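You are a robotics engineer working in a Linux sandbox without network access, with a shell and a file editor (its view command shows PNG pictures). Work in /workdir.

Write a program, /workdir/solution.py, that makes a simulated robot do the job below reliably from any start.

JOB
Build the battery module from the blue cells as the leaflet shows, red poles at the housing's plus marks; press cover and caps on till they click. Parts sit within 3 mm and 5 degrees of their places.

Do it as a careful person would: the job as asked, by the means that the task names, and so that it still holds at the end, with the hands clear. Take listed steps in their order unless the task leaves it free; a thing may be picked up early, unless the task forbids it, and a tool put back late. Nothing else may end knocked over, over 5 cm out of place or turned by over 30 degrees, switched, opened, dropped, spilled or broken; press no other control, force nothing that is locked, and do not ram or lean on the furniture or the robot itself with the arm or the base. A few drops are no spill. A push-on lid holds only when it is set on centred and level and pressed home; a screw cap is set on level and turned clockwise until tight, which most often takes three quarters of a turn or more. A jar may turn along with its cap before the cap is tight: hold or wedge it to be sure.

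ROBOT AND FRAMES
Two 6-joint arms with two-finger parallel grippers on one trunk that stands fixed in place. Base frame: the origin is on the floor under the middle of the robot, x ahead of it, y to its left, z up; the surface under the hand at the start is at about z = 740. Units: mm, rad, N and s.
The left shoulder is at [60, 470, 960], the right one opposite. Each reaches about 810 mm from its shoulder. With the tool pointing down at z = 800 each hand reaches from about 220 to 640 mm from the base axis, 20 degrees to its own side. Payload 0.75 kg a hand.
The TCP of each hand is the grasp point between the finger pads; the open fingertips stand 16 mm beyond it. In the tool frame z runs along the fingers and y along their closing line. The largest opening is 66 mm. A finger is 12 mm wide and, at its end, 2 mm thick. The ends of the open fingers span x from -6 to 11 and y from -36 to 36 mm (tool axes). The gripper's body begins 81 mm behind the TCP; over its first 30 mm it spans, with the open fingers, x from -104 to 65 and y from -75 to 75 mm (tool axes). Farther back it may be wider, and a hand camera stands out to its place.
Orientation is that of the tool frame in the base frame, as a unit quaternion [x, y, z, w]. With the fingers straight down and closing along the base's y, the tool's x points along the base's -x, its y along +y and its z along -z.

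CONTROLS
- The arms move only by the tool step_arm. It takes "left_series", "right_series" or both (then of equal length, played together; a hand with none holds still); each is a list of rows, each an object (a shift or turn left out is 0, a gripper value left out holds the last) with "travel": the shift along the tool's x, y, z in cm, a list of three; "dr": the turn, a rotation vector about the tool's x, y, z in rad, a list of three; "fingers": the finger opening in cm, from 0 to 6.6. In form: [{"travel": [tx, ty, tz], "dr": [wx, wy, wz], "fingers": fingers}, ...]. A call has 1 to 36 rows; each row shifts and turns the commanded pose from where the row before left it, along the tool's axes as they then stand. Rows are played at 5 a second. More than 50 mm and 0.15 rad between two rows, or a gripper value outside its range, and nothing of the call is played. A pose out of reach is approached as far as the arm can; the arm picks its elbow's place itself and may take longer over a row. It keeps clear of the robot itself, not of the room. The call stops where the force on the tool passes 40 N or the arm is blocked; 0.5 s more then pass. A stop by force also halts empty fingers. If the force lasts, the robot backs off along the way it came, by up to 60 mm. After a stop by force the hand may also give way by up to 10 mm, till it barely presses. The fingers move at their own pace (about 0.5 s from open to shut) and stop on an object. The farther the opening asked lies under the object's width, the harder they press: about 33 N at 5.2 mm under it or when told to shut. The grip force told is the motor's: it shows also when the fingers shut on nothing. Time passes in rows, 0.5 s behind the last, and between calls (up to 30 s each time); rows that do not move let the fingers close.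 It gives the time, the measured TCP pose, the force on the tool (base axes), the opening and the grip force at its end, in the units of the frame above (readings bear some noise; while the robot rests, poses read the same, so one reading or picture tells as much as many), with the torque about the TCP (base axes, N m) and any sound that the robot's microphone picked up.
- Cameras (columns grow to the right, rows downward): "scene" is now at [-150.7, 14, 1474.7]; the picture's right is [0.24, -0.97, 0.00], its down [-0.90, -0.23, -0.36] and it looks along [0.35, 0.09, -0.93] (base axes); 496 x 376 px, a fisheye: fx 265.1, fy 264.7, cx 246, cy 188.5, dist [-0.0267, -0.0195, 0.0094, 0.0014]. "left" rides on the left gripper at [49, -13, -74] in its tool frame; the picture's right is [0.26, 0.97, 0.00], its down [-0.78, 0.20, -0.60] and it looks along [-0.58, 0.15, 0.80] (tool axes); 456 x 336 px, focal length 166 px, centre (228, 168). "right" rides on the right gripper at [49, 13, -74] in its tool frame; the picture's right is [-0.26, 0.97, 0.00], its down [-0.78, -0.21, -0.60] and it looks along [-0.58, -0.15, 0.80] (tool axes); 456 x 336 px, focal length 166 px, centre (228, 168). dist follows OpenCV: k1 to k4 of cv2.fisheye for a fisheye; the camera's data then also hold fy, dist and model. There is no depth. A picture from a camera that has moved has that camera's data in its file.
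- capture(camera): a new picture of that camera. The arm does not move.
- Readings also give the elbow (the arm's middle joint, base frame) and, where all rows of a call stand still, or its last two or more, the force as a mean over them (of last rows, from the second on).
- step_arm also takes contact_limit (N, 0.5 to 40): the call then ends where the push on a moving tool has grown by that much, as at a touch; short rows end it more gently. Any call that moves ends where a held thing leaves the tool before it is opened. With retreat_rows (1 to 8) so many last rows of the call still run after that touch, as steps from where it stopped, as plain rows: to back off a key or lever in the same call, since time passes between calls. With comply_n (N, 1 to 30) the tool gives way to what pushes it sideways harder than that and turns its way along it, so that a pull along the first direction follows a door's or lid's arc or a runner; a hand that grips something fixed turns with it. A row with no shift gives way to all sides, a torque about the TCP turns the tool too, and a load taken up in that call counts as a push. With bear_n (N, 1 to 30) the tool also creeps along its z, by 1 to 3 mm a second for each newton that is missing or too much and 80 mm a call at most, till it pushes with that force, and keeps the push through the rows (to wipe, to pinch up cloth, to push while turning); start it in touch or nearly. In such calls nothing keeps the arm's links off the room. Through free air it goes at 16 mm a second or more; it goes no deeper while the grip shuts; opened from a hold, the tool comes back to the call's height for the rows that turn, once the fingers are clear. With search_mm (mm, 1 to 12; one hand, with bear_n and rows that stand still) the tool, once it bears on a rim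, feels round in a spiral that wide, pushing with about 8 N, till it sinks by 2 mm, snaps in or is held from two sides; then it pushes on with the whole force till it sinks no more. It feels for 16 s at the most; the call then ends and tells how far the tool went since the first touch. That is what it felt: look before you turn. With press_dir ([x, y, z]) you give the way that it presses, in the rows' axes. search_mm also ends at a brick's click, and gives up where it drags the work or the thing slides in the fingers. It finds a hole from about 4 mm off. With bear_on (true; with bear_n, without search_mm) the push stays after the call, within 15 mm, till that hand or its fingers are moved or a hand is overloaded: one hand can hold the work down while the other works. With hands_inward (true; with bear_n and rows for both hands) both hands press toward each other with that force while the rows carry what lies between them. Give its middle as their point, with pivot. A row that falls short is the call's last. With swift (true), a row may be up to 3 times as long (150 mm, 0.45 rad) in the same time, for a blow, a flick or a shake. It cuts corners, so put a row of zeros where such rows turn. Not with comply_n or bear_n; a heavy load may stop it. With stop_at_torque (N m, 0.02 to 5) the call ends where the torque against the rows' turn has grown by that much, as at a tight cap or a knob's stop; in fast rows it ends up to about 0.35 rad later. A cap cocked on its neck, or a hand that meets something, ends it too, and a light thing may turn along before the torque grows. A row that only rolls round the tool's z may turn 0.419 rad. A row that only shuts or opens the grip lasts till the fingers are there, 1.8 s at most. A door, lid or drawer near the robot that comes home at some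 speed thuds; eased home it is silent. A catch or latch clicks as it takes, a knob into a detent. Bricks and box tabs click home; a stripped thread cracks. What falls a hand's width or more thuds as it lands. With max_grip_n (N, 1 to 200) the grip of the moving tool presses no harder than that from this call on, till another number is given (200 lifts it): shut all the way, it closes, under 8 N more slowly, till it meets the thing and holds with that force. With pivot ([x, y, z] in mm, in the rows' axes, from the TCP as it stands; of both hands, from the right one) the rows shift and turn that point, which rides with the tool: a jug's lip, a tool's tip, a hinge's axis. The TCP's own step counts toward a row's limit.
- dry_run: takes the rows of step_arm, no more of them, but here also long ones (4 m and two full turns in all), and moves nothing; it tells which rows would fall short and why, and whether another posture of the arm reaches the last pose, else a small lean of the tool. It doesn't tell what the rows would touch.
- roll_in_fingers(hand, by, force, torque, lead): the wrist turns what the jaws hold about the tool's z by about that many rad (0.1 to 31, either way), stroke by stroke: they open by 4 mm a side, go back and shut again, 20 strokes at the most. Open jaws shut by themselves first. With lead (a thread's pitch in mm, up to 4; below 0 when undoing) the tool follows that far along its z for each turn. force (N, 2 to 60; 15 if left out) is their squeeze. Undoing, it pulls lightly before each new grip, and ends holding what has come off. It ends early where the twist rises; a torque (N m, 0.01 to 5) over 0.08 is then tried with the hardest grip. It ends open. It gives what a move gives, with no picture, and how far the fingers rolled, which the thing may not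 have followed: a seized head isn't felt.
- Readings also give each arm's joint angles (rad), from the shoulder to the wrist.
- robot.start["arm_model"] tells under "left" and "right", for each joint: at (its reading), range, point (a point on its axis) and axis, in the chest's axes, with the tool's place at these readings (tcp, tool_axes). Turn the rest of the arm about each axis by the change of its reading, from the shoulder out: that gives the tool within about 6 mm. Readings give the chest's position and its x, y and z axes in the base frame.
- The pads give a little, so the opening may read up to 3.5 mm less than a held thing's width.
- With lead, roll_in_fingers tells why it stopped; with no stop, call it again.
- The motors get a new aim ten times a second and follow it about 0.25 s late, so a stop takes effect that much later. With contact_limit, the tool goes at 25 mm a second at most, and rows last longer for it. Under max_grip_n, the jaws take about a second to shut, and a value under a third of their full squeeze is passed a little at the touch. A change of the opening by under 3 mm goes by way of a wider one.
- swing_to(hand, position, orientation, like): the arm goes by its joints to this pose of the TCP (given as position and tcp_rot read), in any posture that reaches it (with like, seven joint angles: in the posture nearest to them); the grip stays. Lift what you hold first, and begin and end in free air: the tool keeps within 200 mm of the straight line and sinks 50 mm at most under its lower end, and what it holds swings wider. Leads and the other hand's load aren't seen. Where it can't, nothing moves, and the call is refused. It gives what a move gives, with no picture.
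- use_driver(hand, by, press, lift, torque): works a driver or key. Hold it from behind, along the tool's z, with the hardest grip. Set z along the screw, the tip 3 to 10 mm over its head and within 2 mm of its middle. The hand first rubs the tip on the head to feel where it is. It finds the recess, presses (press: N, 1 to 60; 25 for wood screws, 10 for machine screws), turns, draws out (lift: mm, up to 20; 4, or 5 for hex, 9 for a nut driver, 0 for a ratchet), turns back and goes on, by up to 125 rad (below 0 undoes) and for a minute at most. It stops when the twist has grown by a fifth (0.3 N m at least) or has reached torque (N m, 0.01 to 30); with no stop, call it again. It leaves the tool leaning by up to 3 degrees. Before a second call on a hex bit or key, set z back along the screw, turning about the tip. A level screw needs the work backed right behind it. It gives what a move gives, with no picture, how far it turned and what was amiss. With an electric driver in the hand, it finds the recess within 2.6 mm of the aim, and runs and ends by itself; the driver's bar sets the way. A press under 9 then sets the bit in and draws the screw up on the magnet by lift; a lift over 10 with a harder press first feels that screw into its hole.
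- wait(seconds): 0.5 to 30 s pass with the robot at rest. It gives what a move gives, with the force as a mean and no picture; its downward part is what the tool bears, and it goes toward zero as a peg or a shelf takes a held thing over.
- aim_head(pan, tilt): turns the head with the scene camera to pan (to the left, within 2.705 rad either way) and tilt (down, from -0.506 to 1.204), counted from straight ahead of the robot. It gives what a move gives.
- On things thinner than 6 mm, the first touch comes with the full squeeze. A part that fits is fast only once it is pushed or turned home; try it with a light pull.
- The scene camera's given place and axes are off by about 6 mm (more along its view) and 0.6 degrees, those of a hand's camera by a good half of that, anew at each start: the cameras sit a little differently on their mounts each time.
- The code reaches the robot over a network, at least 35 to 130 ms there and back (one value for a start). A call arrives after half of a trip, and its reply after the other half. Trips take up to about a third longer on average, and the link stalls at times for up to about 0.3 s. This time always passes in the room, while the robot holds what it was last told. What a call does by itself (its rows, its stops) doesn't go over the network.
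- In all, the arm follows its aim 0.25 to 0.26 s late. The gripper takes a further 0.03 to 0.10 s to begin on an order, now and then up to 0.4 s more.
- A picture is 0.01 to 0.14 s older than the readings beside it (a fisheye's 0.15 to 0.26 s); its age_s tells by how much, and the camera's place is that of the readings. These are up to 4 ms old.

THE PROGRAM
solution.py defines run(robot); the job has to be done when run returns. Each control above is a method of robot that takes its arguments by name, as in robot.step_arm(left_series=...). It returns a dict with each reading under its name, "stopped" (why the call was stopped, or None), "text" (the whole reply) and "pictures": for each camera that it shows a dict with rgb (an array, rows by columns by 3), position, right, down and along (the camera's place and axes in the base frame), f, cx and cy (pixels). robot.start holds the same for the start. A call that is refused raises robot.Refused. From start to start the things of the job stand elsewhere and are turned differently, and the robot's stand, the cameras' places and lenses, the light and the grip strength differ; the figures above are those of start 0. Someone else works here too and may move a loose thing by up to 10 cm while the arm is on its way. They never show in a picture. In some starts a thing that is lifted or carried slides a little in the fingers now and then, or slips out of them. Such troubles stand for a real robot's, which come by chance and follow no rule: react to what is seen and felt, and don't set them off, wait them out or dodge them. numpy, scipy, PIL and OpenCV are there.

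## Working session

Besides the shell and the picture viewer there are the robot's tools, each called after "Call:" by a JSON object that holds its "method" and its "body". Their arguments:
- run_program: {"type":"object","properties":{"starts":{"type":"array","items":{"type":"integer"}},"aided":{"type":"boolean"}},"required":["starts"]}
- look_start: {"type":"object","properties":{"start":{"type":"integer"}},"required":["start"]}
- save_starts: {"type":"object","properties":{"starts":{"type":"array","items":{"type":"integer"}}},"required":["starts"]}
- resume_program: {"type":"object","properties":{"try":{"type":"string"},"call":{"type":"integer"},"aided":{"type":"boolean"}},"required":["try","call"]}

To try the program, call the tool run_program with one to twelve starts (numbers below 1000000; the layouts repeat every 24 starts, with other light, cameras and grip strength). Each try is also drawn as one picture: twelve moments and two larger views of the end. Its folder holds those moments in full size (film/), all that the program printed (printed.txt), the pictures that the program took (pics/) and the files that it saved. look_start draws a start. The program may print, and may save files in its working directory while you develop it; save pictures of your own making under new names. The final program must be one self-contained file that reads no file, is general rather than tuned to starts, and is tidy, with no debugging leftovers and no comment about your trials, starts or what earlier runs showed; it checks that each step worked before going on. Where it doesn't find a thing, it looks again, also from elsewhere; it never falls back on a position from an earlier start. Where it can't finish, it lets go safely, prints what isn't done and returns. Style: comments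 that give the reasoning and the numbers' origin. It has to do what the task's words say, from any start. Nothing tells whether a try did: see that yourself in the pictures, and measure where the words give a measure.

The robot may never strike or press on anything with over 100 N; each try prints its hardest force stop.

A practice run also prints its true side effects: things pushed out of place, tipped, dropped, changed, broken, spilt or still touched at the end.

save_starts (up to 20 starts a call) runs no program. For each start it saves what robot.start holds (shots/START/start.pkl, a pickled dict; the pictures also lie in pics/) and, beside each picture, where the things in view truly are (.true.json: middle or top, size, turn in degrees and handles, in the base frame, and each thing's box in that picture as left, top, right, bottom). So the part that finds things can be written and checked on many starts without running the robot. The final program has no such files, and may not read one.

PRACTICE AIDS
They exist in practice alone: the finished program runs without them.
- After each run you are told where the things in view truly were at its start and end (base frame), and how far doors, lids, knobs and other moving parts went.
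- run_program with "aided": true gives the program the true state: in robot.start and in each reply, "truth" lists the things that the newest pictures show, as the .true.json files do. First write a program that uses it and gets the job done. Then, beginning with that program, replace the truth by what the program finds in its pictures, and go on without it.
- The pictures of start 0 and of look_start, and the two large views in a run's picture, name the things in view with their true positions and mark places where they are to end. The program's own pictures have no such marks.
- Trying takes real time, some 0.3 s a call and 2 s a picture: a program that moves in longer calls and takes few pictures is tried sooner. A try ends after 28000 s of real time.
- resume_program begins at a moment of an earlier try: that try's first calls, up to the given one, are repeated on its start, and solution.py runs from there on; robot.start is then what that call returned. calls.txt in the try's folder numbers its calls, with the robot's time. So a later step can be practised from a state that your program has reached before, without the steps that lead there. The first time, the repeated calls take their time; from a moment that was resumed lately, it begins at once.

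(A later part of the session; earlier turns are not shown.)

```bash
cd /workdir && cat src/c_pictures.py
```

```text
# ------------------------------------------------------------------------------------------------------------- pictures

class Palette:
    """Tells for one camera how well each pixel fits each paint, from 0 to 255.

    Colours are log(r/g) and log(b/g), which shading leaves alone. The mat serves as the reference for the camera's
    colour cast and exposure. The hues and limits were read off pictures of the parts.
    """
    MAT_COLOUR = np.array([-0.32, -0.12], np.float32)

    def __init__(self):
        self.mat, self.level = self.MAT_COLOUR, np.log(130)

    def follow_mat(self, colours, levels):
        """Moves the reference to the nearest cluster of colours; it stays where the picture shows little mat."""
        last = self.mat
        for width in (0.1, 0.1, 0.08, 0.06, 0.05, 0.04, 0.04):
            weights = np.exp(-0.5 * ((colours - self.mat) ** 2).sum(1) / width ** 2)
            self.mat = (weights @ colours + 50 * last) / (weights.sum() + 50)
        if (weights > 0.2).sum() > 200:
            self.level = np.median(levels[weights > 0.2])

    def fits(self, rgb):
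        smooth = cv2.GaussianBlur(rgb.astype(np.float32), (0, 0), 0.6)
        logs = np.log(smooth + 10)
        colour, level = logs[..., ::2] - logs[..., 1:2], logs.mean(2)
        greenish = ((level > 4) & (colour[..., 0] < self.mat[0] + 0.17))[::3, ::3]
        self.follow_mat(colour[::3, ::3][greenish], level[::3, ::3][greenish])
        colour, level = colour - self.mat + self.MAT_COLOUR, level - self.level
        vivid, hue = np.hypot(colour[..., 0], colour[..., 1]), np.degrees(np.arctan2(colour[..., 1], colour[..., 0]))

        def near(middle, width):
            return ramp(np.abs((hue - middle + 180) % 360 - 180), width + 8, width - 8)

        fits = np.zeros((HOLE,) + level.shape, np.float32)
        fits[MAT] = near(-160, 28) * ramp(vivid, 0.155, 0.26) * ramp(level, -0.95, -0.6)
        fits[BLUE] = near(128, 36) * ramp(vivid, 0.18, 0.38)
        fits[RED] = near(5, 25) * ramp(vivid, 0.1, 0.3)
        fits[COPPER] = near(-45, 28) * ramp(vivid, 0.05, 0.2)
        fits[YELLOW] = near(-82, 22) * ramp(vivid, 0.15, 0.4)
        dull = np.maximum(ramp(vivid, 0.32, 0.18), near(-160, 50))
        plain = dull * (1 - fits[MAT])
        fits[BLACK] = fits[FINGER] = plain * (0.3 + 0.7 * ramp(level, 0, -0.4))          # glare lightens black
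        fits[GREY] = np.maximum(plain * ramp(level, -0.9, -0.45), 0.3 * fits[MAT])       # metal mirrors the mat
        fits[WHITE] = plain * ramp(level, -0.15, 0.2)
        # The rim of a black thing blurs into the mat; where copper glints, it turns yellow and then white.
        fits[BLACK] = np.maximum(fits[BLACK], dull * ramp(level, -0.2, -0.55))
        red, blue = smooth[..., 0], smooth[..., 2]
        glint = np.maximum(plain * ramp(level, 0.35, 0.55), ramp(red, 225, 245))
        fits[COPPER] = np.maximum(fits[COPPER], glint * (0.6 + 0.4 * ramp(red - blue, 20, 50)))
        fits[PRINT], fits[UNKNOWN] = 1 - fits[MAT], 0.8
        return (fits * 255).astype(np.uint8)


class Picture:
    def __init__(self, camera, data, palette, reply):
        self.camera, self.rgb = camera, data["rgb"]
        self.size = np.array(self.rgb.shape[1::-1])
        self.focal = np.array([data["f"], data.get("fy", data["f"])], np.float32)
        self.centre = np.array([data["cx"], data["cy"]], np.float32) - 0.5
        self.bend = np.r_[data["dist"][::-1], 1].astype(np.float32) if data.get("model") == "fisheye" else None
        axes = np.array([data["right"], data["down"], data["along"]]).T
        self.pose = self.told = frame(Rotation.from_matrix(axes).as_matrix(), data["position"])
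        self.fits = palette.fits(self.rgb)
        self.glare = cv2.erode(self.rgb.min(2), np.ones((5, 5))) > 240      # no edge shows where all is white
        if camera in SIDES:
            self.joints, self.gap = read_joints(reply, camera), reply[camera + "_finger_gap"]

    def project(self, points):
        """Pixels for points in the camera's axes."""
        if self.bend is None:
            return points[..., :2] / np.maximum(points[..., 2:], 1) * self.focal + self.centre
        aside = np.hypot(points[..., :1], points[..., 1:2]) + 1e-6
        angle = np.arctan2(aside, points[..., 2:])
        return points[..., :2] / aside * angle * np.polyval(self.bend, angle ** 2) * self.focal + self.centre

    def rays(self, pixels):
        flat = (pixels - self.centre) / self.focal
        if self.bend is None:
            return unit(np.c_[flat, np.ones(len(flat))])
        angle = radius = np.linalg.norm(flat, axis=1, keepdims=True) + 1e-9
        for _ in range(6):
            angle = radius / np.polyval(self.bend, angle ** 2)
        return np.c_[flat / radius * np.sin(angle), np.cos(angle)]

    def inside(self, pixels, border=0):
        return ((pixels >= border) & (pixels <= self.size - 1 - border)).all(-1)

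    def fit(self, paints, pixels):
        column, row = np.moveaxis(np.clip(pixels + 0.5, 0, self.size - 1).astype(int), -1, 0)
        return self.fits[paints, row, column] / 255

    def outline(self, scene, index):
        """Points on the visible edges of one shape of the scene, about 3 px apart, with the paints on both sides."""
        shape, pose = scene[index]
        ends = apply(pose, shape.edges.reshape(-1, 3)).reshape(-1, 2, 3)
        ends = ends[(ends[..., 2] > 10).all(1)]
        lengths = np.linalg.norm(np.diff(self.project(ends), axis=1)[:, 0], axis=1)
        total = np.round(np.cumsum(np.minimum(lengths / 3, 60))).astype(int)
        counts = np.diff(total, prepend=0)
        edge = np.repeat(np.arange(len(ends)), counts)
        share = (np.arange(len(edge)) - (total - counts)[edge] + 0.5) / counts[edge]
        run = ends[edge, 1] - ends[edge, 0]
        points = ends[edge, 0] + share[:, None] * run
        seen = self.inside(self.project(points), 4)
        seen[seen] = cast(scene, unit(points[seen]))[0] > np.linalg.norm(points[seen], axis=1) - 0.3
        points, run = points[seen], run[seen]
        pixels = self.project(points)
        across = unit(self.project(points + 1e-3 * run) - pixels)[:, ::-1] * (-1, 1)
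        # An edge can be measured only where no other one runs within 1.8 px of it.
        probes = pixels + np.multiply.outer((-1.8, -0.3, 0.3, 1.8), across)
        _, paint, normal = cast(scene, self.rays(probes.reshape(-1, 2)))
        paint, normal = paint.reshape(4, -1), normal.reshape(4, -1, 3)
        flat = (normal[1:] * normal[:-1]).sum(2)
        crease = (flat[0] > 0.9) & (flat[1] < 0.7) & (flat[2] > 0.9)
        keep = (paint[0] == paint[1]) & (paint[2] == paint[3]) & ((paint[1] != paint[2]) | crease)
        keep &= ~self.glare[tuple(np.round(pixels[:, ::-1]).astype(int).T)]
        if shape not in FINGERS:
            keep &= (paint != FINGER).all(0)
        return apply(inv(pose), points[keep]), across[keep], paint[1:3, keep]

    def find_edges(self, pixels, across, paints, reach):
        """How far across each expected edge the picture's own edge lies, and how much that can be trusted."""
        steps = np.arange(-reach - 2, reach + 2.1, 0.5)
        line = pixels[:, None] + steps[:, None] * across[:, None]
        beside = (across[:, None, ::-1] * (1, -1))
        colours = sum(cv2.remap(self.rgb, (line + k * beside).astype(np.float32), None, cv2.INTER_LINEAR,
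                                borderMode=cv2.BORDER_REPLICATE).astype(np.float32) for k in (-1, 0, 1))
        colours = 16 * np.sqrt(colours / 3 + 6)         # the root evens out the grain between dark and bright
        slope = np.linalg.norm(colours[:, 3:] - colours[:, :-3], axis=2)
        before, here, after = slope[:, :-2], slope[:, 1:-1], slope[:, 2:]
        places = steps[1:-4] + 0.75
        sides = [0.15 + self.fit(paint[:, None], pixels[:, None] + (places + out)[:, None] * across[:, None])
                 for paint, out in zip(paints, both(2))]
        match = np.minimum(sides[0] * sides[1], 1) * ((here >= after) & (here > before))
        best = np.arange(len(pixels)), (np.sqrt(here) * match * np.exp(-0.5 * (places / reach) ** 2)).argmax(1)
        peak = 0.25 * (before - after)[best] / np.minimum((before - 2 * here + after)[best], -1e-6)
        return places[best[1]] + np.clip(peak, -0.5, 0.5), ramp(here[best], 6, 31) * match[best]

    def edge_equations(self, pose, outline, reach):
        """Normal equations for the twist that brings an outline onto the picture's edges, and the share that matches."""
        points, across, paints = outline
        seen = apply(pose, points)
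        pixels = self.project(seen)
        offset, trust = self.find_edges(pixels, across, paints, reach)
        pull = np.stack([((self.project(seen + 0.1 * axis) - pixels) * across).sum(1) / 0.1
                         for axis in pose[:3, :3].T], 1)
        rows = np.c_[pull, np.cross(points, pull)]
        weights = trust / (1 + (3 * offset / reach) ** 2)
        return rows.T @ (rows * weights[:, None]), rows.T @ (weights * offset), np.mean((trust > 0.2) * (abs(offset) < 1))


class Backdrop:
    """A picture with the known things drawn into it, against which guesses at one more thing are scored.

    A guess gains where it covers pixels of its own paint that nothing known accounts for, and loses where it covers
    pixels of another paint. Pixels hidden behind a known thing count for nothing.
    """

    def __init__(self, picture, scene, around=None):
        self.picture, self.view = picture, inv(picture.pose)
        low, high = np.zeros(2, int), picture.size
        if around is not None:
            middle, radius = around
            pixels = picture.project(apply(self.view, middle + radius * grid(both(1), both(1), both(1))))
            low = np.clip(pixels.min(0), 0, picture.size - 4).astype(int)
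            high = np.clip(pixels.max(0), low + 4, picture.size).astype(int)
        self.stride = 1 if np.prod(high - low) < 15000 else 2
        self.low, self.size = low, (high - low) // self.stride * self.stride
        self.rays = picture.rays(grid(*[np.arange(a, a + n, self.stride) + (self.stride - 1) / 2
                                        for a, n in zip(self.low[::-1], self.size[::-1])])[:, ::-1])
        self.fits = picture.fits[:, low[1]:low[1] + self.size[1], low[0]:low[0] + self.size[0]].reshape(HOLE, -1)
        self.coarse_depth, self.coarse_paint = np.full(len(self.rays), np.inf), np.zeros(len(self.rays), np.uint8)
        self.draw(scene)

    def draw(self, scene):
        def image(values):
            return values.reshape(self.size[::-1] // self.stride).repeat(self.stride, 0).repeat(self.stride, 1)

        def widened(mask):      # known things may be drawn 2 px off
            return cv2.dilate(image(mask).astype(np.uint8), np.ones((5, 5))).ravel()

        depth, paint, _ = cast(scene, self.rays)
        front = depth < self.coarse_depth
        self.coarse_depth[front], self.coarse_paint[front] = depth[front], paint[front]
        self.depth = np.where(widened(self.coarse_paint == FINGER), 0, image(self.coarse_depth).ravel())
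        self.known = np.max([self.fits[p] * widened(self.coarse_paint == p) for p in np.unique(self.coarse_paint)], 0)

    def gain(self, points, paints):
        """For points in the camera's axes: what their paints gain there (-1 to 1), and pixels per mm2, 0 if hidden."""
        distance = np.sqrt(np.einsum("...k,...k", points, points))
        pixels = self.picture.project(points) + (0.5 - self.low).astype(np.float32)
        column, row = pixels[..., 0], pixels[..., 1]
        inside = (column >= 0) & (column < self.size[0]) & (row >= 0) & (row < self.size[1]) & (points[..., 2] > 15)
        index = np.where(inside, np.floor(row) * np.float32(self.size[0]) + column, 0).astype(int)
        index = np.minimum(index, len(self.known) - 1)
        fit = self.fits[paints, index].astype(np.float32)
        gain = (fit - np.maximum(self.known[index], 255 - fit)) / 255
        depth = np.maximum(points[..., 2], 15) if self.picture.bend is None else distance
        return gain, (inside & (distance < self.depth[index] + 4)) * self.picture.focal[0] ** 2 * distance / depth ** 3

    def exact_score(self, kind, pose):
        """Like score for one pose, but pixel by pixel, so that small details count as well.

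        A third number tells how much of the area is forfeit because the part's paint goes on all round it.
        """
        depth, paint, _ = cast([(kind.shape, self.view @ pose)], self.rays)
        hit = np.isfinite(depth)
        gain, density = self.gain(self.rays[hit] * depth[hit, None], paint[hit])
        away = cv2.distanceTransform((~hit).reshape(self.size[::-1] // self.stride).astype(np.uint8), cv2.DIST_L2, 3)
        ring = np.abs(away.ravel() - 4.5 / self.stride) < 2 / self.stride
        spill = self.gain(self.rays[ring] * 100, kind.paint)[0].clip(0).sum() / (ring.sum() + 1)
        seen = (density > 0) * self.stride ** 2
        # Beyond the mat any paint may show, so a part can't be expected to gain much there.
        area = seen @ np.where((self.coarse_paint[hit] == UNKNOWN) & (gain > 0), 0.3, 1)
        if kind is CELL:        # cells stand in front of each other, and half of a cell is as grey as the tray
            return np.array([2 * gain @ seen, area, 0])
        return np.array([gain @ seen, area, spill * area])

    def score(self, shape, poses):
        """The gain and the visible area, both in pixels, for each pose of the shape."""
        poses = (self.view @ poses).astype(np.float32)
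        points = apply(poses, shape.spots.astype(np.float32))
        eyes = inv(poses)[:, :3, 3]
        facing = (eyes @ shape.normals.T - (shape.spots * shape.normals).sum(1)).astype(np.float32)
        guess, spot = np.nonzero((facing > 0) & shape.in_view[((eyes - shape.middle) @ OUTLOOKS.T).argmax(1)])
        points = points[guess, spot]
        gain, density = self.gain(points, shape.spot_paints[spot])
        area = density * facing[guess, spot] / np.sqrt(np.einsum("nk,nk->n", points, points)) * shape.spot_area
        return np.array([np.bincount(guess, gain * area, len(poses)), np.bincount(guess, area, len(poses))])


def climb(shape, backdrops, poses, steps, rng, rounds=10):
    """Random hill climbing from several poses at once, with shrinking steps and ever fewer survivors.

    Steps are taken in the base's axes about the shape's middle. Returns the best pose, its gain and its area.
    """
    def score(guesses):
        return sum(backdrop.score(shape, guesses.reshape(-1, 4, 4)) for backdrop in backdrops)

    brood = 24
    for survivors, scale in zip(np.geomspace(12, 1.5, rounds).astype(int), np.geomspace(1, 0.12, rounds)):
        poses = poses[np.argsort(-score(poses)[0])[:survivors]]
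        middles = shift(apply(poses, shape.middle[None])[:, 0])
        tries = rng.normal(size=(len(poses), brood, 6)) * steps * scale
        tries[:, 0] = 0
        guesses = middles[:, None] @ twist(tries.reshape(-1, 6)).reshape(-1, brood, 4, 4) @ (inv(middles) @ poses)[:, None]
        best = np.argsort(-score(guesses)[0].reshape(-1, brood), axis=1)[:, :4, None]
        poses = middles @ twist(np.array([0.45, 0.25, 0.18, 0.12]) @ np.take_along_axis(tries, best, 1)) @ inv(middles) @ poses
    gains, areas = score(poses)
    return poses[gains.argmax()], gains.max(), areas[gains.argmax()]
```

```bash
cd /workdir && cat src/d_world.py
```

```text
# ---------------------------------------------------------------------------------------------------- what is known where

MOUNTS = {side: shift((48.6, -sign * 12.85, -73.8)) @ turn(Z, sign * 165.165 * DEG) @ turn(Y, 36.63 * DEG)
          @ turn(Z, -np.pi / 2) for side, sign in zip(SIDES, (1, -1))}      # the hand cameras as the task gives them

# An arm's 24 errors: the zero of each joint, the place of its base, a lasting twist of the tool, and a drifting one for
# whatever changes with posture and load. Their sizes were measured by comparing readings with pictures.
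DRIFT = spread(0.7, 0.15)
ARM_DOUBT = np.r_[np.array([1.2, 0.6, 0.6, 3, 3, 4]) * DEG, spread((5, 5, 2.5), 0.35), spread((1, 1, 2), 0.35), DRIFT]
CAMERA_DOUBT = {"left": ARM_DOUBT, "right": ARM_DOUBT, "scene": spread((5, 5, 9), 0.6)}
CAMERA_SLOTS = {"left": np.arange(24), "right": np.arange(24, 48), "scene": np.arange(48, 54)}
MOST_THINGS = 24

# How the work station is furnished, seen from the housing (x, y, degrees). The pictures refine these places.
NEIGHBOURS = ((TRAY, -305, -20, 0), (RACK, 300, 95, 0), (BIN, 440, 360, 2), (CLIPBOARD, -520, 360, 86))


@dataclass(eq=False)
class Thing:
    kind: Kind
    pose: np.ndarray            # in the base frame; while held, in the tool's
    slots: np.ndarray           # its rows in the filter
    hand: str = None
    built_in: bool = False

    @property
    def middle(self):
        return apply(self.pose, self.kind.shape.middle[None])[0]


class Relief:
    """The height of everything on the table, on a 1 mm grid."""
    CORNER, SIZE = np.array([100, -800]), np.array([900, 1600])
    RADII = (0, 2, 4, 6, 8, 12, 18, 32)

    def __init__(self, things):
        self.heights = np.zeros(self.SIZE, np.uint8)
        # The robot keeps its hands off its own beam (x < 190, 105 mm high) and shoulders, as dry_run shows.
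        self.heights[:90] = 105
        self.heights[:50, 230:430] = self.heights[:50, 1170:1370] = 255
        for thing in things:
            shape = thing.kind.shape
            for corners, planes in zip(shape.solids, shape.planes):
                self.add_solid(apply(thing.pose, corners), planes @ inv(thing.pose))

    def add_solid(self, corners, planes):
        low = np.clip(np.floor(corners[:, :2].min(0)).astype(int) - self.CORNER, 0, self.SIZE - 1)
        high = np.clip(np.ceil(corners[:, :2].max(0)).astype(int) - self.CORNER + 1, low + 1, self.SIZE)
        patch = self.heights[low[0]:high[0], low[1]:high[1]]
        mask = np.zeros_like(patch)
        outline = cv2.convexHull(np.round(corners[:, :2] - self.CORNER - low)[:, ::-1].astype(np.int32))
        cv2.fillConvexPoly(mask, outline, 1)
        x, y = np.ogrid[low[0]:high[0], low[1]:high[1]]
        top = np.full(patch.shape, corners[:, 2].max())
        for a, b, c, d in planes[planes[:, 2] > 0.25]:
            top = np.minimum(top, -(a * (x + self.CORNER[0]) + b * (y + self.CORNER[1]) + d) / c)
        np.maximum(patch, np.clip(top - TABLE + 0.5, 0, 255).astype(np.uint8) * mask, out=patch)

    def cells(self, points):
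        index = np.clip(points[..., :2] + (0.5 - self.CORNER), 0, self.SIZE - 1).astype(int)
        return index[..., 0], index[..., 1]

    def height(self, points, within=0):
        return TABLE + (self.widened[..., self.RADII.index(within)] if within else self.heights)[self.cells(points)]

    @cached_property
    def widened(self):
        """The greatest height within each of RADII."""
        layers = [self.heights]
        for step in np.diff(self.RADII):
            layers.append(cv2.dilate(layers[-1], np.uint8(np.hypot(*np.mgrid[-step:step + 1, -step:step + 1]) < step + 0.3)))
        return np.stack(layers, -1)

    def clearance(self, points):
        """About how far each point is from anything, up to 32 mm; below 0 inside."""
        above = (points[..., 2:] - TABLE).astype(np.float32) - self.widened[self.cells(points)]
        return np.minimum(above, np.float32(self.RADII)).max(-1)


class World:
    """The things on the table and the errors of arms and cameras, with their joint covariance."""

    def __init__(self):
        self.things, self.mat = [], None
        self.mishaps = []       # tool poses at which something went wrong
        self.mounts = dict(MOUNTS)
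        self.errors = {camera: np.zeros(len(slots)) for camera, slots in CAMERA_SLOTS.items()}
        self.seen_at = {side: np.zeros(6) for side in SIDES}
        self.covariance = np.zeros((54 + 6 * MOST_THINGS,) * 2)
        self.rng = np.random.default_rng(0)
        self.doubt_cameras()

    # ---- bookkeeping

    def reset(self, slots, doubt):
        self.covariance[slots], self.covariance[:, slots] = 0, 0
        self.covariance[slots, slots] = doubt ** 2

    def doubt_cameras(self, share=1):
        for camera, slots in CAMERA_SLOTS.items():
            self.reset(slots, CAMERA_DOUBT[camera] * (share if camera in SIDES else 1))

    def doubt(self, thing, doubt, afresh=True):
        """Sets or widens the uncertainty of a thing; doubt is about its middle, in the axes its pose is given in."""
        if afresh:
            self.reset(thing.slots, np.zeros(6))
        carry = adjoint(inv(thing.pose) @ shift(thing.middle)) * doubt
        self.covariance[np.ix_(thing.slots, thing.slots)] += carry @ carry.T

    def doubt_loose(self, thing):
        """The uncertainty of a thing just found. One that lies flat on the mat has its height and tilt from the mat."""
        flat = (thing.kind in FIXTURES or thing.kind not in (CELL, CARRIER) and thing.pose[2, 2] > 0.99999
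                and abs(thing.pose[2, 3] - TABLE) < 0.1)
        self.doubt(thing, spread((6, 6, 0.2), (0.1, 0.1, 6)) if flat else spread(4, 5))

    def add(self, kind, pose):
        taken = {thing.slots[0] for thing in self.things}
        first = next(slot for slot in range(54, len(self.covariance), 6) if slot not in taken)
        thing = Thing(kind, pose, np.arange(first, first + 6))
        self.things.append(thing)
        self.doubt_loose(thing)
        return thing

    def tie(self, thing, base, pose, doubt):
        """An update of the filter from knowing that a thing rests on another one at about this pose."""
        rows = np.zeros((6, len(self.covariance)))
        rows[:, thing.slots], rows[:, base.slots] = np.eye(6), -adjoint(inv(thing.pose) @ base.pose)
        gain = self.covariance @ rows.T @ np.linalg.inv(rows @ self.covariance @ rows.T + np.diag(doubt ** 2))
        self.covariance -= gain @ rows @ self.covariance
        self.correct(gain @ untwist(inv(thing.pose) @ pose))

    def correct(self, change):
        for camera, slots in CAMERA_SLOTS.items():
            self.errors[camera] = self.errors[camera] + change[slots]
        for thing in self.things:
            thing.pose = thing.pose @ twist(change[thing.slots])

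    def saved(self):
        return deepcopy(([thing.pose for thing in self.things], self.errors, self.seen_at, self.covariance))

    def restore(self, saved):
        poses, self.errors, self.seen_at, self.covariance = deepcopy(saved)
        for thing, pose in zip(self.things, poses):
            thing.pose = pose

    @property
    def housing(self):
        return self.things[0]

    def all_of(self, kind):
        return [thing for thing in self.things if thing.kind is kind]

    def relief(self, *without):
        return Relief([thing for thing in self.things if not thing.hand and thing not in without])

    # ---- the arms as they truly are

    def ends(self, side):
        errors = self.errors[side]
        return shift(SHOULDER[side]) @ twist(errors[6:12]), twist(errors[12:18] + errors[18:])

    def tool(self, side, joints):
        base, tip = self.ends(side)
        return base @ chain(joints + self.errors[side][:6])[-1] @ tip

    def joints(self, side, tool):
        """What the joints have to read for the tool truly to be at these poses."""
        base, tip = self.ends(side)
        joints = solve_joints(inv(base) @ tool @ inv(tip)) - self.errors[side][:6]
        return (joints + np.pi) % (2 * np.pi) - np.pi

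    def place_camera(self, picture):
        """Updates the picture's pose. Returns how its errors move the camera, as twists in the camera's axes."""
        side = picture.camera
        if side == "scene":
            picture.pose = picture.told @ twist(self.errors[side])
            return np.eye(6)
        tool = self.tool(side, picture.joints)
        picture.pose = tool @ self.mounts[side]
        return adjoint(inv(self.mounts[side])) @ np.c_[
            jacobian(picture.joints + self.errors[side][:6]), adjoint(inv(tool) @ self.ends(side)[0]), np.eye(6), np.eye(6)]

    # ---- fitting to pictures

    def seen_from(self, picture, thing):
        return inv(self.mounts[thing.hand] if thing.hand else picture.pose) @ thing.pose

    def scene(self, picture, things=None):
        """The things, the mat and the camera's own fingers, posed as the camera sees them."""
        scene = [(thing.kind.shape, self.seen_from(picture, thing))
                 for thing in (self.things if things is None else things)]
        scene.append((self.mat, inv(picture.pose)))
        return scene + self.fingers(picture)

    def fingers(self, picture):
        return [(shape, inv(self.mounts[picture.camera]) @ shift(sign * picture.gap / 2 * Y))
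                for shape, sign in zip(FINGERS, both(1)) if picture.camera in SIDES]

    def backdrop(self, picture, without=None, around=None):
        return Backdrop(picture, self.scene(picture, [thing for thing in self.things if thing is not without]), around)

    def fit_mount(self, pictures):
        """Finds where a hand camera sits from the outline of its fingers: a grid search, then an edge fit."""
        mount = self.mounts[pictures[0].camera] = self.mounts[pictures[0].camera].copy()

        def blades(views):
            for picture in views:
                scene = self.fingers(picture)
                for index, (_, pose) in enumerate(scene):
                    points, across, paints = picture.outline(scene, index)
                    tip = (paints[0] != paints[1]) & (points[:, 2] > -15)
                    yield picture, pose, (points[tip], across[tip], paints[:, tip])

        # The fingers have creases that look like their outline, but the mat never shows inside of them.
        past = cv2.GaussianBlur(np.max([picture.fits[MAT] for picture in pictures], 0), (0, 0), 1.2).astype(np.float32)
        offsets, contrast = grid(np.arange(-10, 11), np.arange(-10, 11), np.arange(-14, 15, 2)), 0
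        for picture, pose, (points, across, paints) in blades(pictures[:1]):
            outward = 2 * across * np.where(paints[0] == FINGER, 1, -1)[:, None]
            pixels = picture.project(apply(pose, points) - (offsets @ mount[:3, :3])[:, None])
            outer, inner = (cv2.remap(past, (pixels + step).astype(np.float32), None, cv2.INTER_LINEAR)
                            for step in (outward, -outward))
            contrast = contrast + (outer - inner).sum(1)
        mount[:3, 3] += offsets[contrast.argmax()]
        for reach in (3, 2, 2):
            equations = [picture.edge_equations(pose, outline, reach) for picture, pose, outline in blades(pictures)]
            mount[:3, 3] -= np.linalg.solve(sum(e[0] for e in equations)[:3, :3], sum(e[1] for e in equations)[:3])

    def aim_roughly(self, picture, covariance):
        """The twist of the camera, drawn from its covariance, under which the known things' paints fit best."""
        rays = picture.rays(grid(np.arange(1, picture.size[0], 3), np.arange(1, picture.size[1], 3)))
        depth, paint, _ = cast(self.scene(picture), rays)
        paints = paint.reshape(-1, len(range(1, picture.size[1], 3))).astype(np.uint8)
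        fingers = cv2.resize((paints.T == FINGER).astype(np.float32), tuple(picture.size))
        border = cv2.morphologyEx(np.where(np.isin(paints, (UNKNOWN, FINGER)), MAT, paints), cv2.MORPH_GRADIENT,
                                  np.ones((5, 5))).ravel() > 0
        chosen = self.rng.permutation(np.flatnonzero(border & ~np.isin(paint, (UNKNOWN, FINGER))))[:900]
        if len(chosen) < 100:
            return np.zeros(6)
        points, paint = rays[chosen] * depth[chosen, None], paint[chosen]
        best, root = np.zeros((1, 6)), np.linalg.cholesky(covariance)
        for count, scale, blur in ((2500, 1.4, 4), (600, 0.4, 3), (600, 0.25, 2), (400, 0.12, 1), (400, 0.06, 1)):
            soft = np.array([cv2.GaussianBlur(fit * (1 - fingers) + 140 * fingers, (0, 0), blur) for fit in picture.fits])
            steps = np.r_[best, np.resize(best, (count, 6)) + scale * self.rng.normal(size=(count, 6)) @ root.T]
            pixels = picture.project(apply(inv(twist(steps)).astype(np.float32), points.astype(np.float32)))
            column, row = np.moveaxis(np.clip(pixels + 0.5, 0, picture.size - 1).astype(int), -1, 0)
            score = np.where(picture.inside(pixels), soft[paint, row, column], 140).mean(1)
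            best = steps[np.argsort(0.1 * (np.linalg.solve(root, steps.T) ** 2).sum(0) - score)[:12]]
        return best[0]

    def drift(self, picture):
        """The drifting error fades into a new one as the joints move, over about 1 rad."""
        side = picture.camera
        kept = 0.98 * np.exp(-np.linalg.norm(picture.joints - self.seen_at[side]))
        slots, self.seen_at[side] = CAMERA_SLOTS[side][18:], picture.joints
        self.errors[side][18:] *= kept
        self.covariance[slots] *= kept
        self.covariance[:, slots] *= kept
        self.covariance[slots, slots] += (1 - kept ** 2) * DRIFT ** 2

    def observe(self, picture, without=()):
        """One update of the filter: the edges of all known things are drawn onto those of the picture.

        Returns for each thing in view the share of its edges that the picture bears out.
        """
        camera, own = picture.camera, CAMERA_SLOTS[picture.camera]
        if camera in SIDES:
            self.drift(picture)
        things = [thing for thing in self.things if thing not in without]
        errors, poses = self.errors[camera], [thing.pose for thing in things]
        change, prior = np.zeros(len(self.covariance)), self.covariance
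        moves = self.place_camera(picture)
        vague = moves @ prior[np.ix_(own, own)] @ moves.T
        if camera in SIDES and np.sqrt(np.trace(vague[3:, 3:])) > 0.8 * DEG:
            change[own] = prior[np.ix_(own, own)] @ moves.T @ np.linalg.solve(vague, self.aim_roughly(picture, vague))
        # Neighbouring edge points err alike, and the shapes are not exact: no single picture pins a thing down better
        # than to 0.15 mm and 0.15 degrees.
        floor = np.diag(spread(0.15, 0.15) ** -2)
        for turn_number, reach in enumerate((5, 4, 3, 2, 2)):
            self.errors[camera] = errors + change[own]
            for thing, pose in zip(things, poses):
                thing.pose = pose @ twist(change[thing.slots])
            moves = self.place_camera(picture)
            scene = self.scene(picture, things)
            if turn_number in (0, 2):
                outlines = [picture.outline(scene, index) for index in range(len(things))]
            weight, pull, agreement = np.zeros_like(prior), np.zeros_like(change), {}
            for thing, (_, pose), outline in zip(things, scene, outlines):
                if len(outline[0]) < 8:
                    continue
                matrix, vector, agreement[thing] = picture.edge_equations(pose, outline, reach)
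                if reach < 4 and agreement[thing] < 0.25:
                    continue
                soften = floor @ np.linalg.inv(floor + matrix)
                rows = np.zeros((6, len(prior)))
                rows[:, thing.slots] = np.eye(6)
                if not thing.hand:
                    rows[:, own] = -adjoint(inv(pose)) @ moves
                weight += rows.T @ soften @ matrix @ rows
                pull += rows.T @ soften @ vector
            posterior = np.linalg.solve(np.eye(len(prior)) + prior @ weight, prior)
            change = posterior @ (pull + weight @ change)
        self.covariance = (posterior + posterior.T) / 2
        self.errors[camera] = errors
        for thing, pose in zip(things, poses):
            thing.pose = pose
        self.correct(change)
        self.place_camera(picture)
        return agreement

    # ---- finding things

    def find_mat(self, pictures):
        """Outlines the mat by a vote among the pictures, in which the closer ones count more."""
        places, votes = grid(np.arange(100, 1000, 3), np.arange(-800, 800, 3), [TABLE]), 0
        for picture in pictures:
            self.place_camera(picture)
            seen = apply(inv(picture.pose), places).astype(np.float32)
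            density = Backdrop(picture, self.fingers(picture)).gain(seen, MAT)[1]
            votes = votes + density * (picture.fit(MAT, picture.project(seen)) - 0.5)
        wide = cv2.morphologyEx(np.uint8(votes > 0).reshape(300, -1), cv2.MORPH_OPEN, np.ones((9, 9))).ravel() > 0
        if wide.sum() < 9000:
            raise Setback("the mat is not in view")
        outline = cv2.approxPolyDP(cv2.convexHull(places[wide, :2].astype(np.float32)), 4, True)[:, 0]
        self.mat = Shape([(np.array([(x, y, z) for x, y in outline for z in (TABLE - 1, TABLE - 0.3)]), MAT)])

    def on_mat(self, points, border=0):
        sides = self.mat.planes[0][np.abs(self.mat.planes[0][:, 2]) < 0.5]
        return (points[..., :2] @ sides[:, :2].T + sides[:, 3] < -border).all(-1)

    def best_pose(self, kind, backdrops, place, rests, floors):
        """Tries a kind of thing near a place, in each rest on each floor. Returns the pose, its gain and its area."""
        shape, count = kind.shape, 240
        jitter = np.r_[np.ones(2) * (3 + 0.2 * shape.radius), 0]
        found = []
        for rest, floor in product(rests, floors):
            seeds = kind.resting(rest, (*place[:2], floor) + jitter * self.rng.normal(size=(count, 3)),
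                                 np.linspace(0, 2 * np.pi, count))
            found.append(climb(shape, backdrops, seeds, np.r_[0.6 * jitter, 0, 0, 12 * DEG], self.rng,
                               10 if len(rests) == 1 else 6))
        return max(found, key=lambda result: result[1])

    def polish(self, kind, backdrops, pose, gain, area):
        """Lets a part tilt and rise as well, and tries the poses that look almost the same. Returns the best."""
        shape = kind.shape
        if not kind.lookalikes:
            free = climb(shape, backdrops, pose[None].repeat(4, 0), spread(3, 10), self.rng)
            return free[0] if free[1] > gain + 0.25 * area else pose
        pose = climb(shape, backdrops, pose[None].repeat(12, 0), spread(5, 9), self.rng)[0]
        poses = [climb(shape, backdrops, (pose @ change)[None].repeat(3, 0), spread(2, 3), self.rng, 5)[0]
                 for change in kind.lookalikes]
        return max(poses, key=lambda pose: sum(backdrop.exact_score(kind, pose)[0] for backdrop in backdrops))

    def find(self, kind, backdrops, near=None, unusual=False):
        """Looks in the pictures for one more thing of a kind, and adds it to the world and the backdrops.

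        Places are ranked by how much of the kind's paint all pictures show there; the best few are tried in full.
        """
        relief = self.relief()
        xs, ys = np.arange(180, 790, 4), np.arange(-660, 680, 4)
        if near is not None:
            xs, ys = (np.arange(c - near[1], c + near[1], 3) for c in near[0][:2])
        places = grid(xs, ys, [0])
        # Small parts lie on whatever is there. Large ones lie on or near the mat, unless they fell onto the module.
        supports = [relief.height(places)] if kind in SMALL else [TABLE] + unusual * [relief.height(places, 18)]
        size = min(kind.shape.radius / 4, 16) / (xs[1] - xs[0])
        votes = []
        levels = {CELL: (14, 50), HOUSING: (30,)}.get(kind, (np.clip(kind.shape.middle[2], 4, 12),))
        for support, level in product(supports, levels):
            places[:, 2] = support + level
            gains = weights = 0
            for backdrop in backdrops:
                gain, density = backdrop.gain(apply(backdrop.view, places).astype(np.float32), kind.paint)
                gains, weights = gains + np.maximum(gain, -0.3) * np.sqrt(density), weights + np.sqrt(density)
            vote = (gains / (weights + 0.3 + 0.03 * len(backdrops))).reshape(len(xs), len(ys))
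            # Paint that goes on beyond the size of the part belongs to something else.
            votes.append(cv2.GaussianBlur(vote, (0, 0), size) - cv2.GaussianBlur(vote, (0, 0), 4 * size).clip(0))
        possible = self.on_mat(places)
        if kind in SMALL:       # the next work station's things begin about 600 mm from the housing
            possible &= np.abs(places[:, 1] - self.housing.middle[1]) < 560
        if kind in SMALL and near is None:      # the housing's marks and clamps would pass for small parts
            possible &= (np.abs(apply(inv(self.housing.pose), places)[:, :2]) > (135, 50)).any(1)
        votes = np.where(possible, np.max(votes, 0).ravel(), -1)
        best, reach = (0.1, None), 0.7 * kind.shape.radius + 8
        for _ in range(5):
            place = places[votes.argmax()]
            if votes.max() < -0.12:
                break
            votes[np.linalg.norm(places - place, axis=1) < reach] = -1
            sights = np.array([backdrop.gain(apply(backdrop.view, place + 10 * Z[None]), kind.paint)[1][0]
                               for backdrop in backdrops])
            views = [backdrops[index] for index in np.argsort(-sights)[:6] if sights[index] > 0]
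            if not views:
                continue
            ground = relief.height(place + grid(*[(-4, 0, 4)] * 2, [0]))
            floors = [ground.min()] if kind in SMALL else [TABLE] + [ground.max()] * int(unusual and ground.max() > TABLE + 40)
            found = self.best_pose(kind, views, place, kind.rests if unusual else kind.rests[:kind.usual], floors)
            pose = found[0] if kind in FIXTURES else self.polish(kind, views, *found)
            gain, area, forfeit = sum(backdrop.exact_score(kind, pose) for backdrop in views)
            quality = (gain - 2 * forfeit) / (area + 20 + 6 * len(backdrops))
            if quality > best[0] and self.on_mat(apply(pose, kind.shape.middle[None]), 2)[0]:
                best = quality, pose
            if best[0] > (0.5 if kind.count > 1 else 0.75):
                break
        if best[1] is None:
            return None
        thing = self.add(kind, best[1])
        for backdrop in backdrops:
            backdrop.draw([(kind.shape, backdrop.view @ thing.pose)])
        return thing

    def backdrop_for(self, thing, picture, margin=0):
        """The thing's pose in the base frame, and the patch of the picture round it with all else drawn in."""
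        pose, shape = picture.pose @ self.seen_from(picture, thing), thing.kind.shape
        return pose, self.backdrop(picture, thing, (apply(pose, shape.middle[None])[0], shape.radius + margin))

    def presence(self, thing, pictures):
        """How well the pictures bear out that the thing is where it is believed to be, from -1 to 1."""
        gain, area = 0, 20
        for pose, backdrop in (self.backdrop_for(thing, picture) for picture in pictures):
            gain, area = backdrop.exact_score(thing.kind, pose)[:2] + (gain, area)
        return gain / area

    def reacquire(self, thing, picture, steps):
        """Moves a thing to the pose nearby where its paints fit best. Returns whether they fit much better there."""
        pose, backdrop = self.backdrop_for(thing, picture, 4 * steps[0])
        found = climb(thing.kind.shape, [backdrop], pose[None].repeat(8, 0), steps, self.rng, 8)[0]
        (before, area, _), (after, _, _) = (backdrop.exact_score(thing.kind, guess) for guess in (pose, found))
        thing.pose = thing.pose @ inv(pose) @ found
        self.doubt(thing, spread(3, 5))
        return after > before + 0.15 * area + 20

    def tell_apart(self, thing, picture):
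        """Takes on a pose that looks almost the same if 100 px or more speak for it. Returns whether there is one."""
        pose, backdrop = self.backdrop_for(thing, picture, PITCH)
        gains = np.array([backdrop.exact_score(thing.kind, pose @ change)[0] for change in thing.kind.lookalikes])
        if gains.max() < gains[0] + 100:
            return False
        thing.pose = thing.pose @ thing.kind.lookalikes[gains.argmax()]
        self.doubt(thing, spread(2, 3))
        return True

    def measure(self, part, picture):
        """Fits a part, and all else in view, to a close picture. Returns whether the part is there.

        Edges pull a part in only from about 3 mm away, so poses that its paints suggest are tried as well. The best fit
        is judged mostly by the edges, since silver on the white carrier hardly shows by its paint.
        """
        for thing in self.things:
            if thing.kind in PARTS:     # any part may have been nudged a little
                self.doubt(thing, spread((0.1, 0.1, 0.02), (0.03, 0.03, 0.1)), afresh=False)
        self.doubt(part, spread(1, 1.5), afresh=False)
        start = self.saved()
        best = 0.5, start
        for steps in (None, spread(4, 7), spread(9, 20)):
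            self.restore(start)
            self.place_camera(picture)
            # A small loose part has so few edges that other things could pass for it, unless its paints speak for it.
            unsettled = best[0] < 0.75 and (part.hand or part.kind not in SMALL)
            if steps is None or self.reacquire(part, picture, steps) or unsettled:
                score = self.observe(picture).get(part, 0) + 0.5 * np.clip(self.presence(part, [picture]), 0, 1)
                if score > best[0]:
                    best = score + 0.05, self.saved()
            if steps is not None and best[0] > 0.9:
                break
        self.restore(best[1])
        self.place_camera(picture)
        for _ in range(2):
            if best[1] is not start and part.kind.lookalikes and not part.hand and self.tell_apart(part, picture):
                self.observe(picture)
        return best[1] is not start

    def find_station(self, picture):
        """Finds mat and housing in a scene picture, then the fixtures that stand round the housing."""
        self.find_mat([picture])
        backdrop = self.backdrop(picture)
        housing = self.find(HOUSING, [backdrop])
        if not housing:
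            raise Setback("the housing is not in view")
        if housing.pose[0, 1] < 0:      # its marks are too small to tell from here; they face the worker's side
            housing.pose = housing.pose @ turn(Z, np.pi)
        for _ in range(3):
            housing.pose = climb(HOUSING.shape, [self.backdrop(picture, housing)], housing.pose[None].repeat(12, 0),
                                 spread((8, 8, 0), (0, 0, 5)), self.rng)[0]
        self.observe(picture)
        for kind, x, y, yaw in NEIGHBOURS:
            self.add(kind, housing.pose @ shift((x, y, -6)) @ turn(Z, yaw * DEG))
        doubt = spread((45, 45, 0), (0, 0, 10))
        seeds = housing.pose @ shift((20, 290, -6)) @ twist(doubt * self.rng.normal(size=(400, 6)))
        self.add(LEAFLET, climb(LEAFLET.shape, [self.backdrop(picture)], seeds, doubt / 2, self.rng)[0])
        self.observe(picture)

    def find_parts(self, pictures, kinds, **how):
        """Looks in the pictures for all parts of these kinds that are still missing."""
        for picture in pictures:
            self.place_camera(picture)
        backdrops = [self.backdrop(picture) for picture in pictures]
        for kind in kinds:
            while self.missing(kind) and self.find(kind, backdrops, **how):
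                pass

    def missing(self, kind):
        return len(self.all_of(kind)) < kind.count

    def weed_out(self, things, pictures):
        """Forgets those of the things that the pictures don't bear out."""
        for picture in pictures:
            self.place_camera(picture)
        for thing in things:
            if thing.kind in PARTS and self.presence(thing, pictures) < 0.4:
                self.things.remove(thing)

    def take_stock(self, pictures):
        """From a first round of pictures: the cameras' mounts, the arms' errors and the parts.

        The large parts sharpen the cameras' poses, which in turn brings out the small ones.
        """
        for side in SIDES:
            self.fit_mount([picture for picture in pictures if picture.camera == side])
        for kinds in ((CELL, CARRIER, COVER), PARTS, ()):
            for picture in pictures:
                self.observe(picture)
            self.find_mat(pictures)     # from the head alone, the table's front face passes for 16 mm more of mat
            self.weed_out(self.things.copy(), pictures)
            if not kinds:
                break
            self.find_parts(pictures, kinds)
            # The same pictures are about to be used again; what they told before must not count twice.
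            self.doubt_cameras(1 / 3)
            for thing in self.things:
                self.doubt_loose(thing)
```

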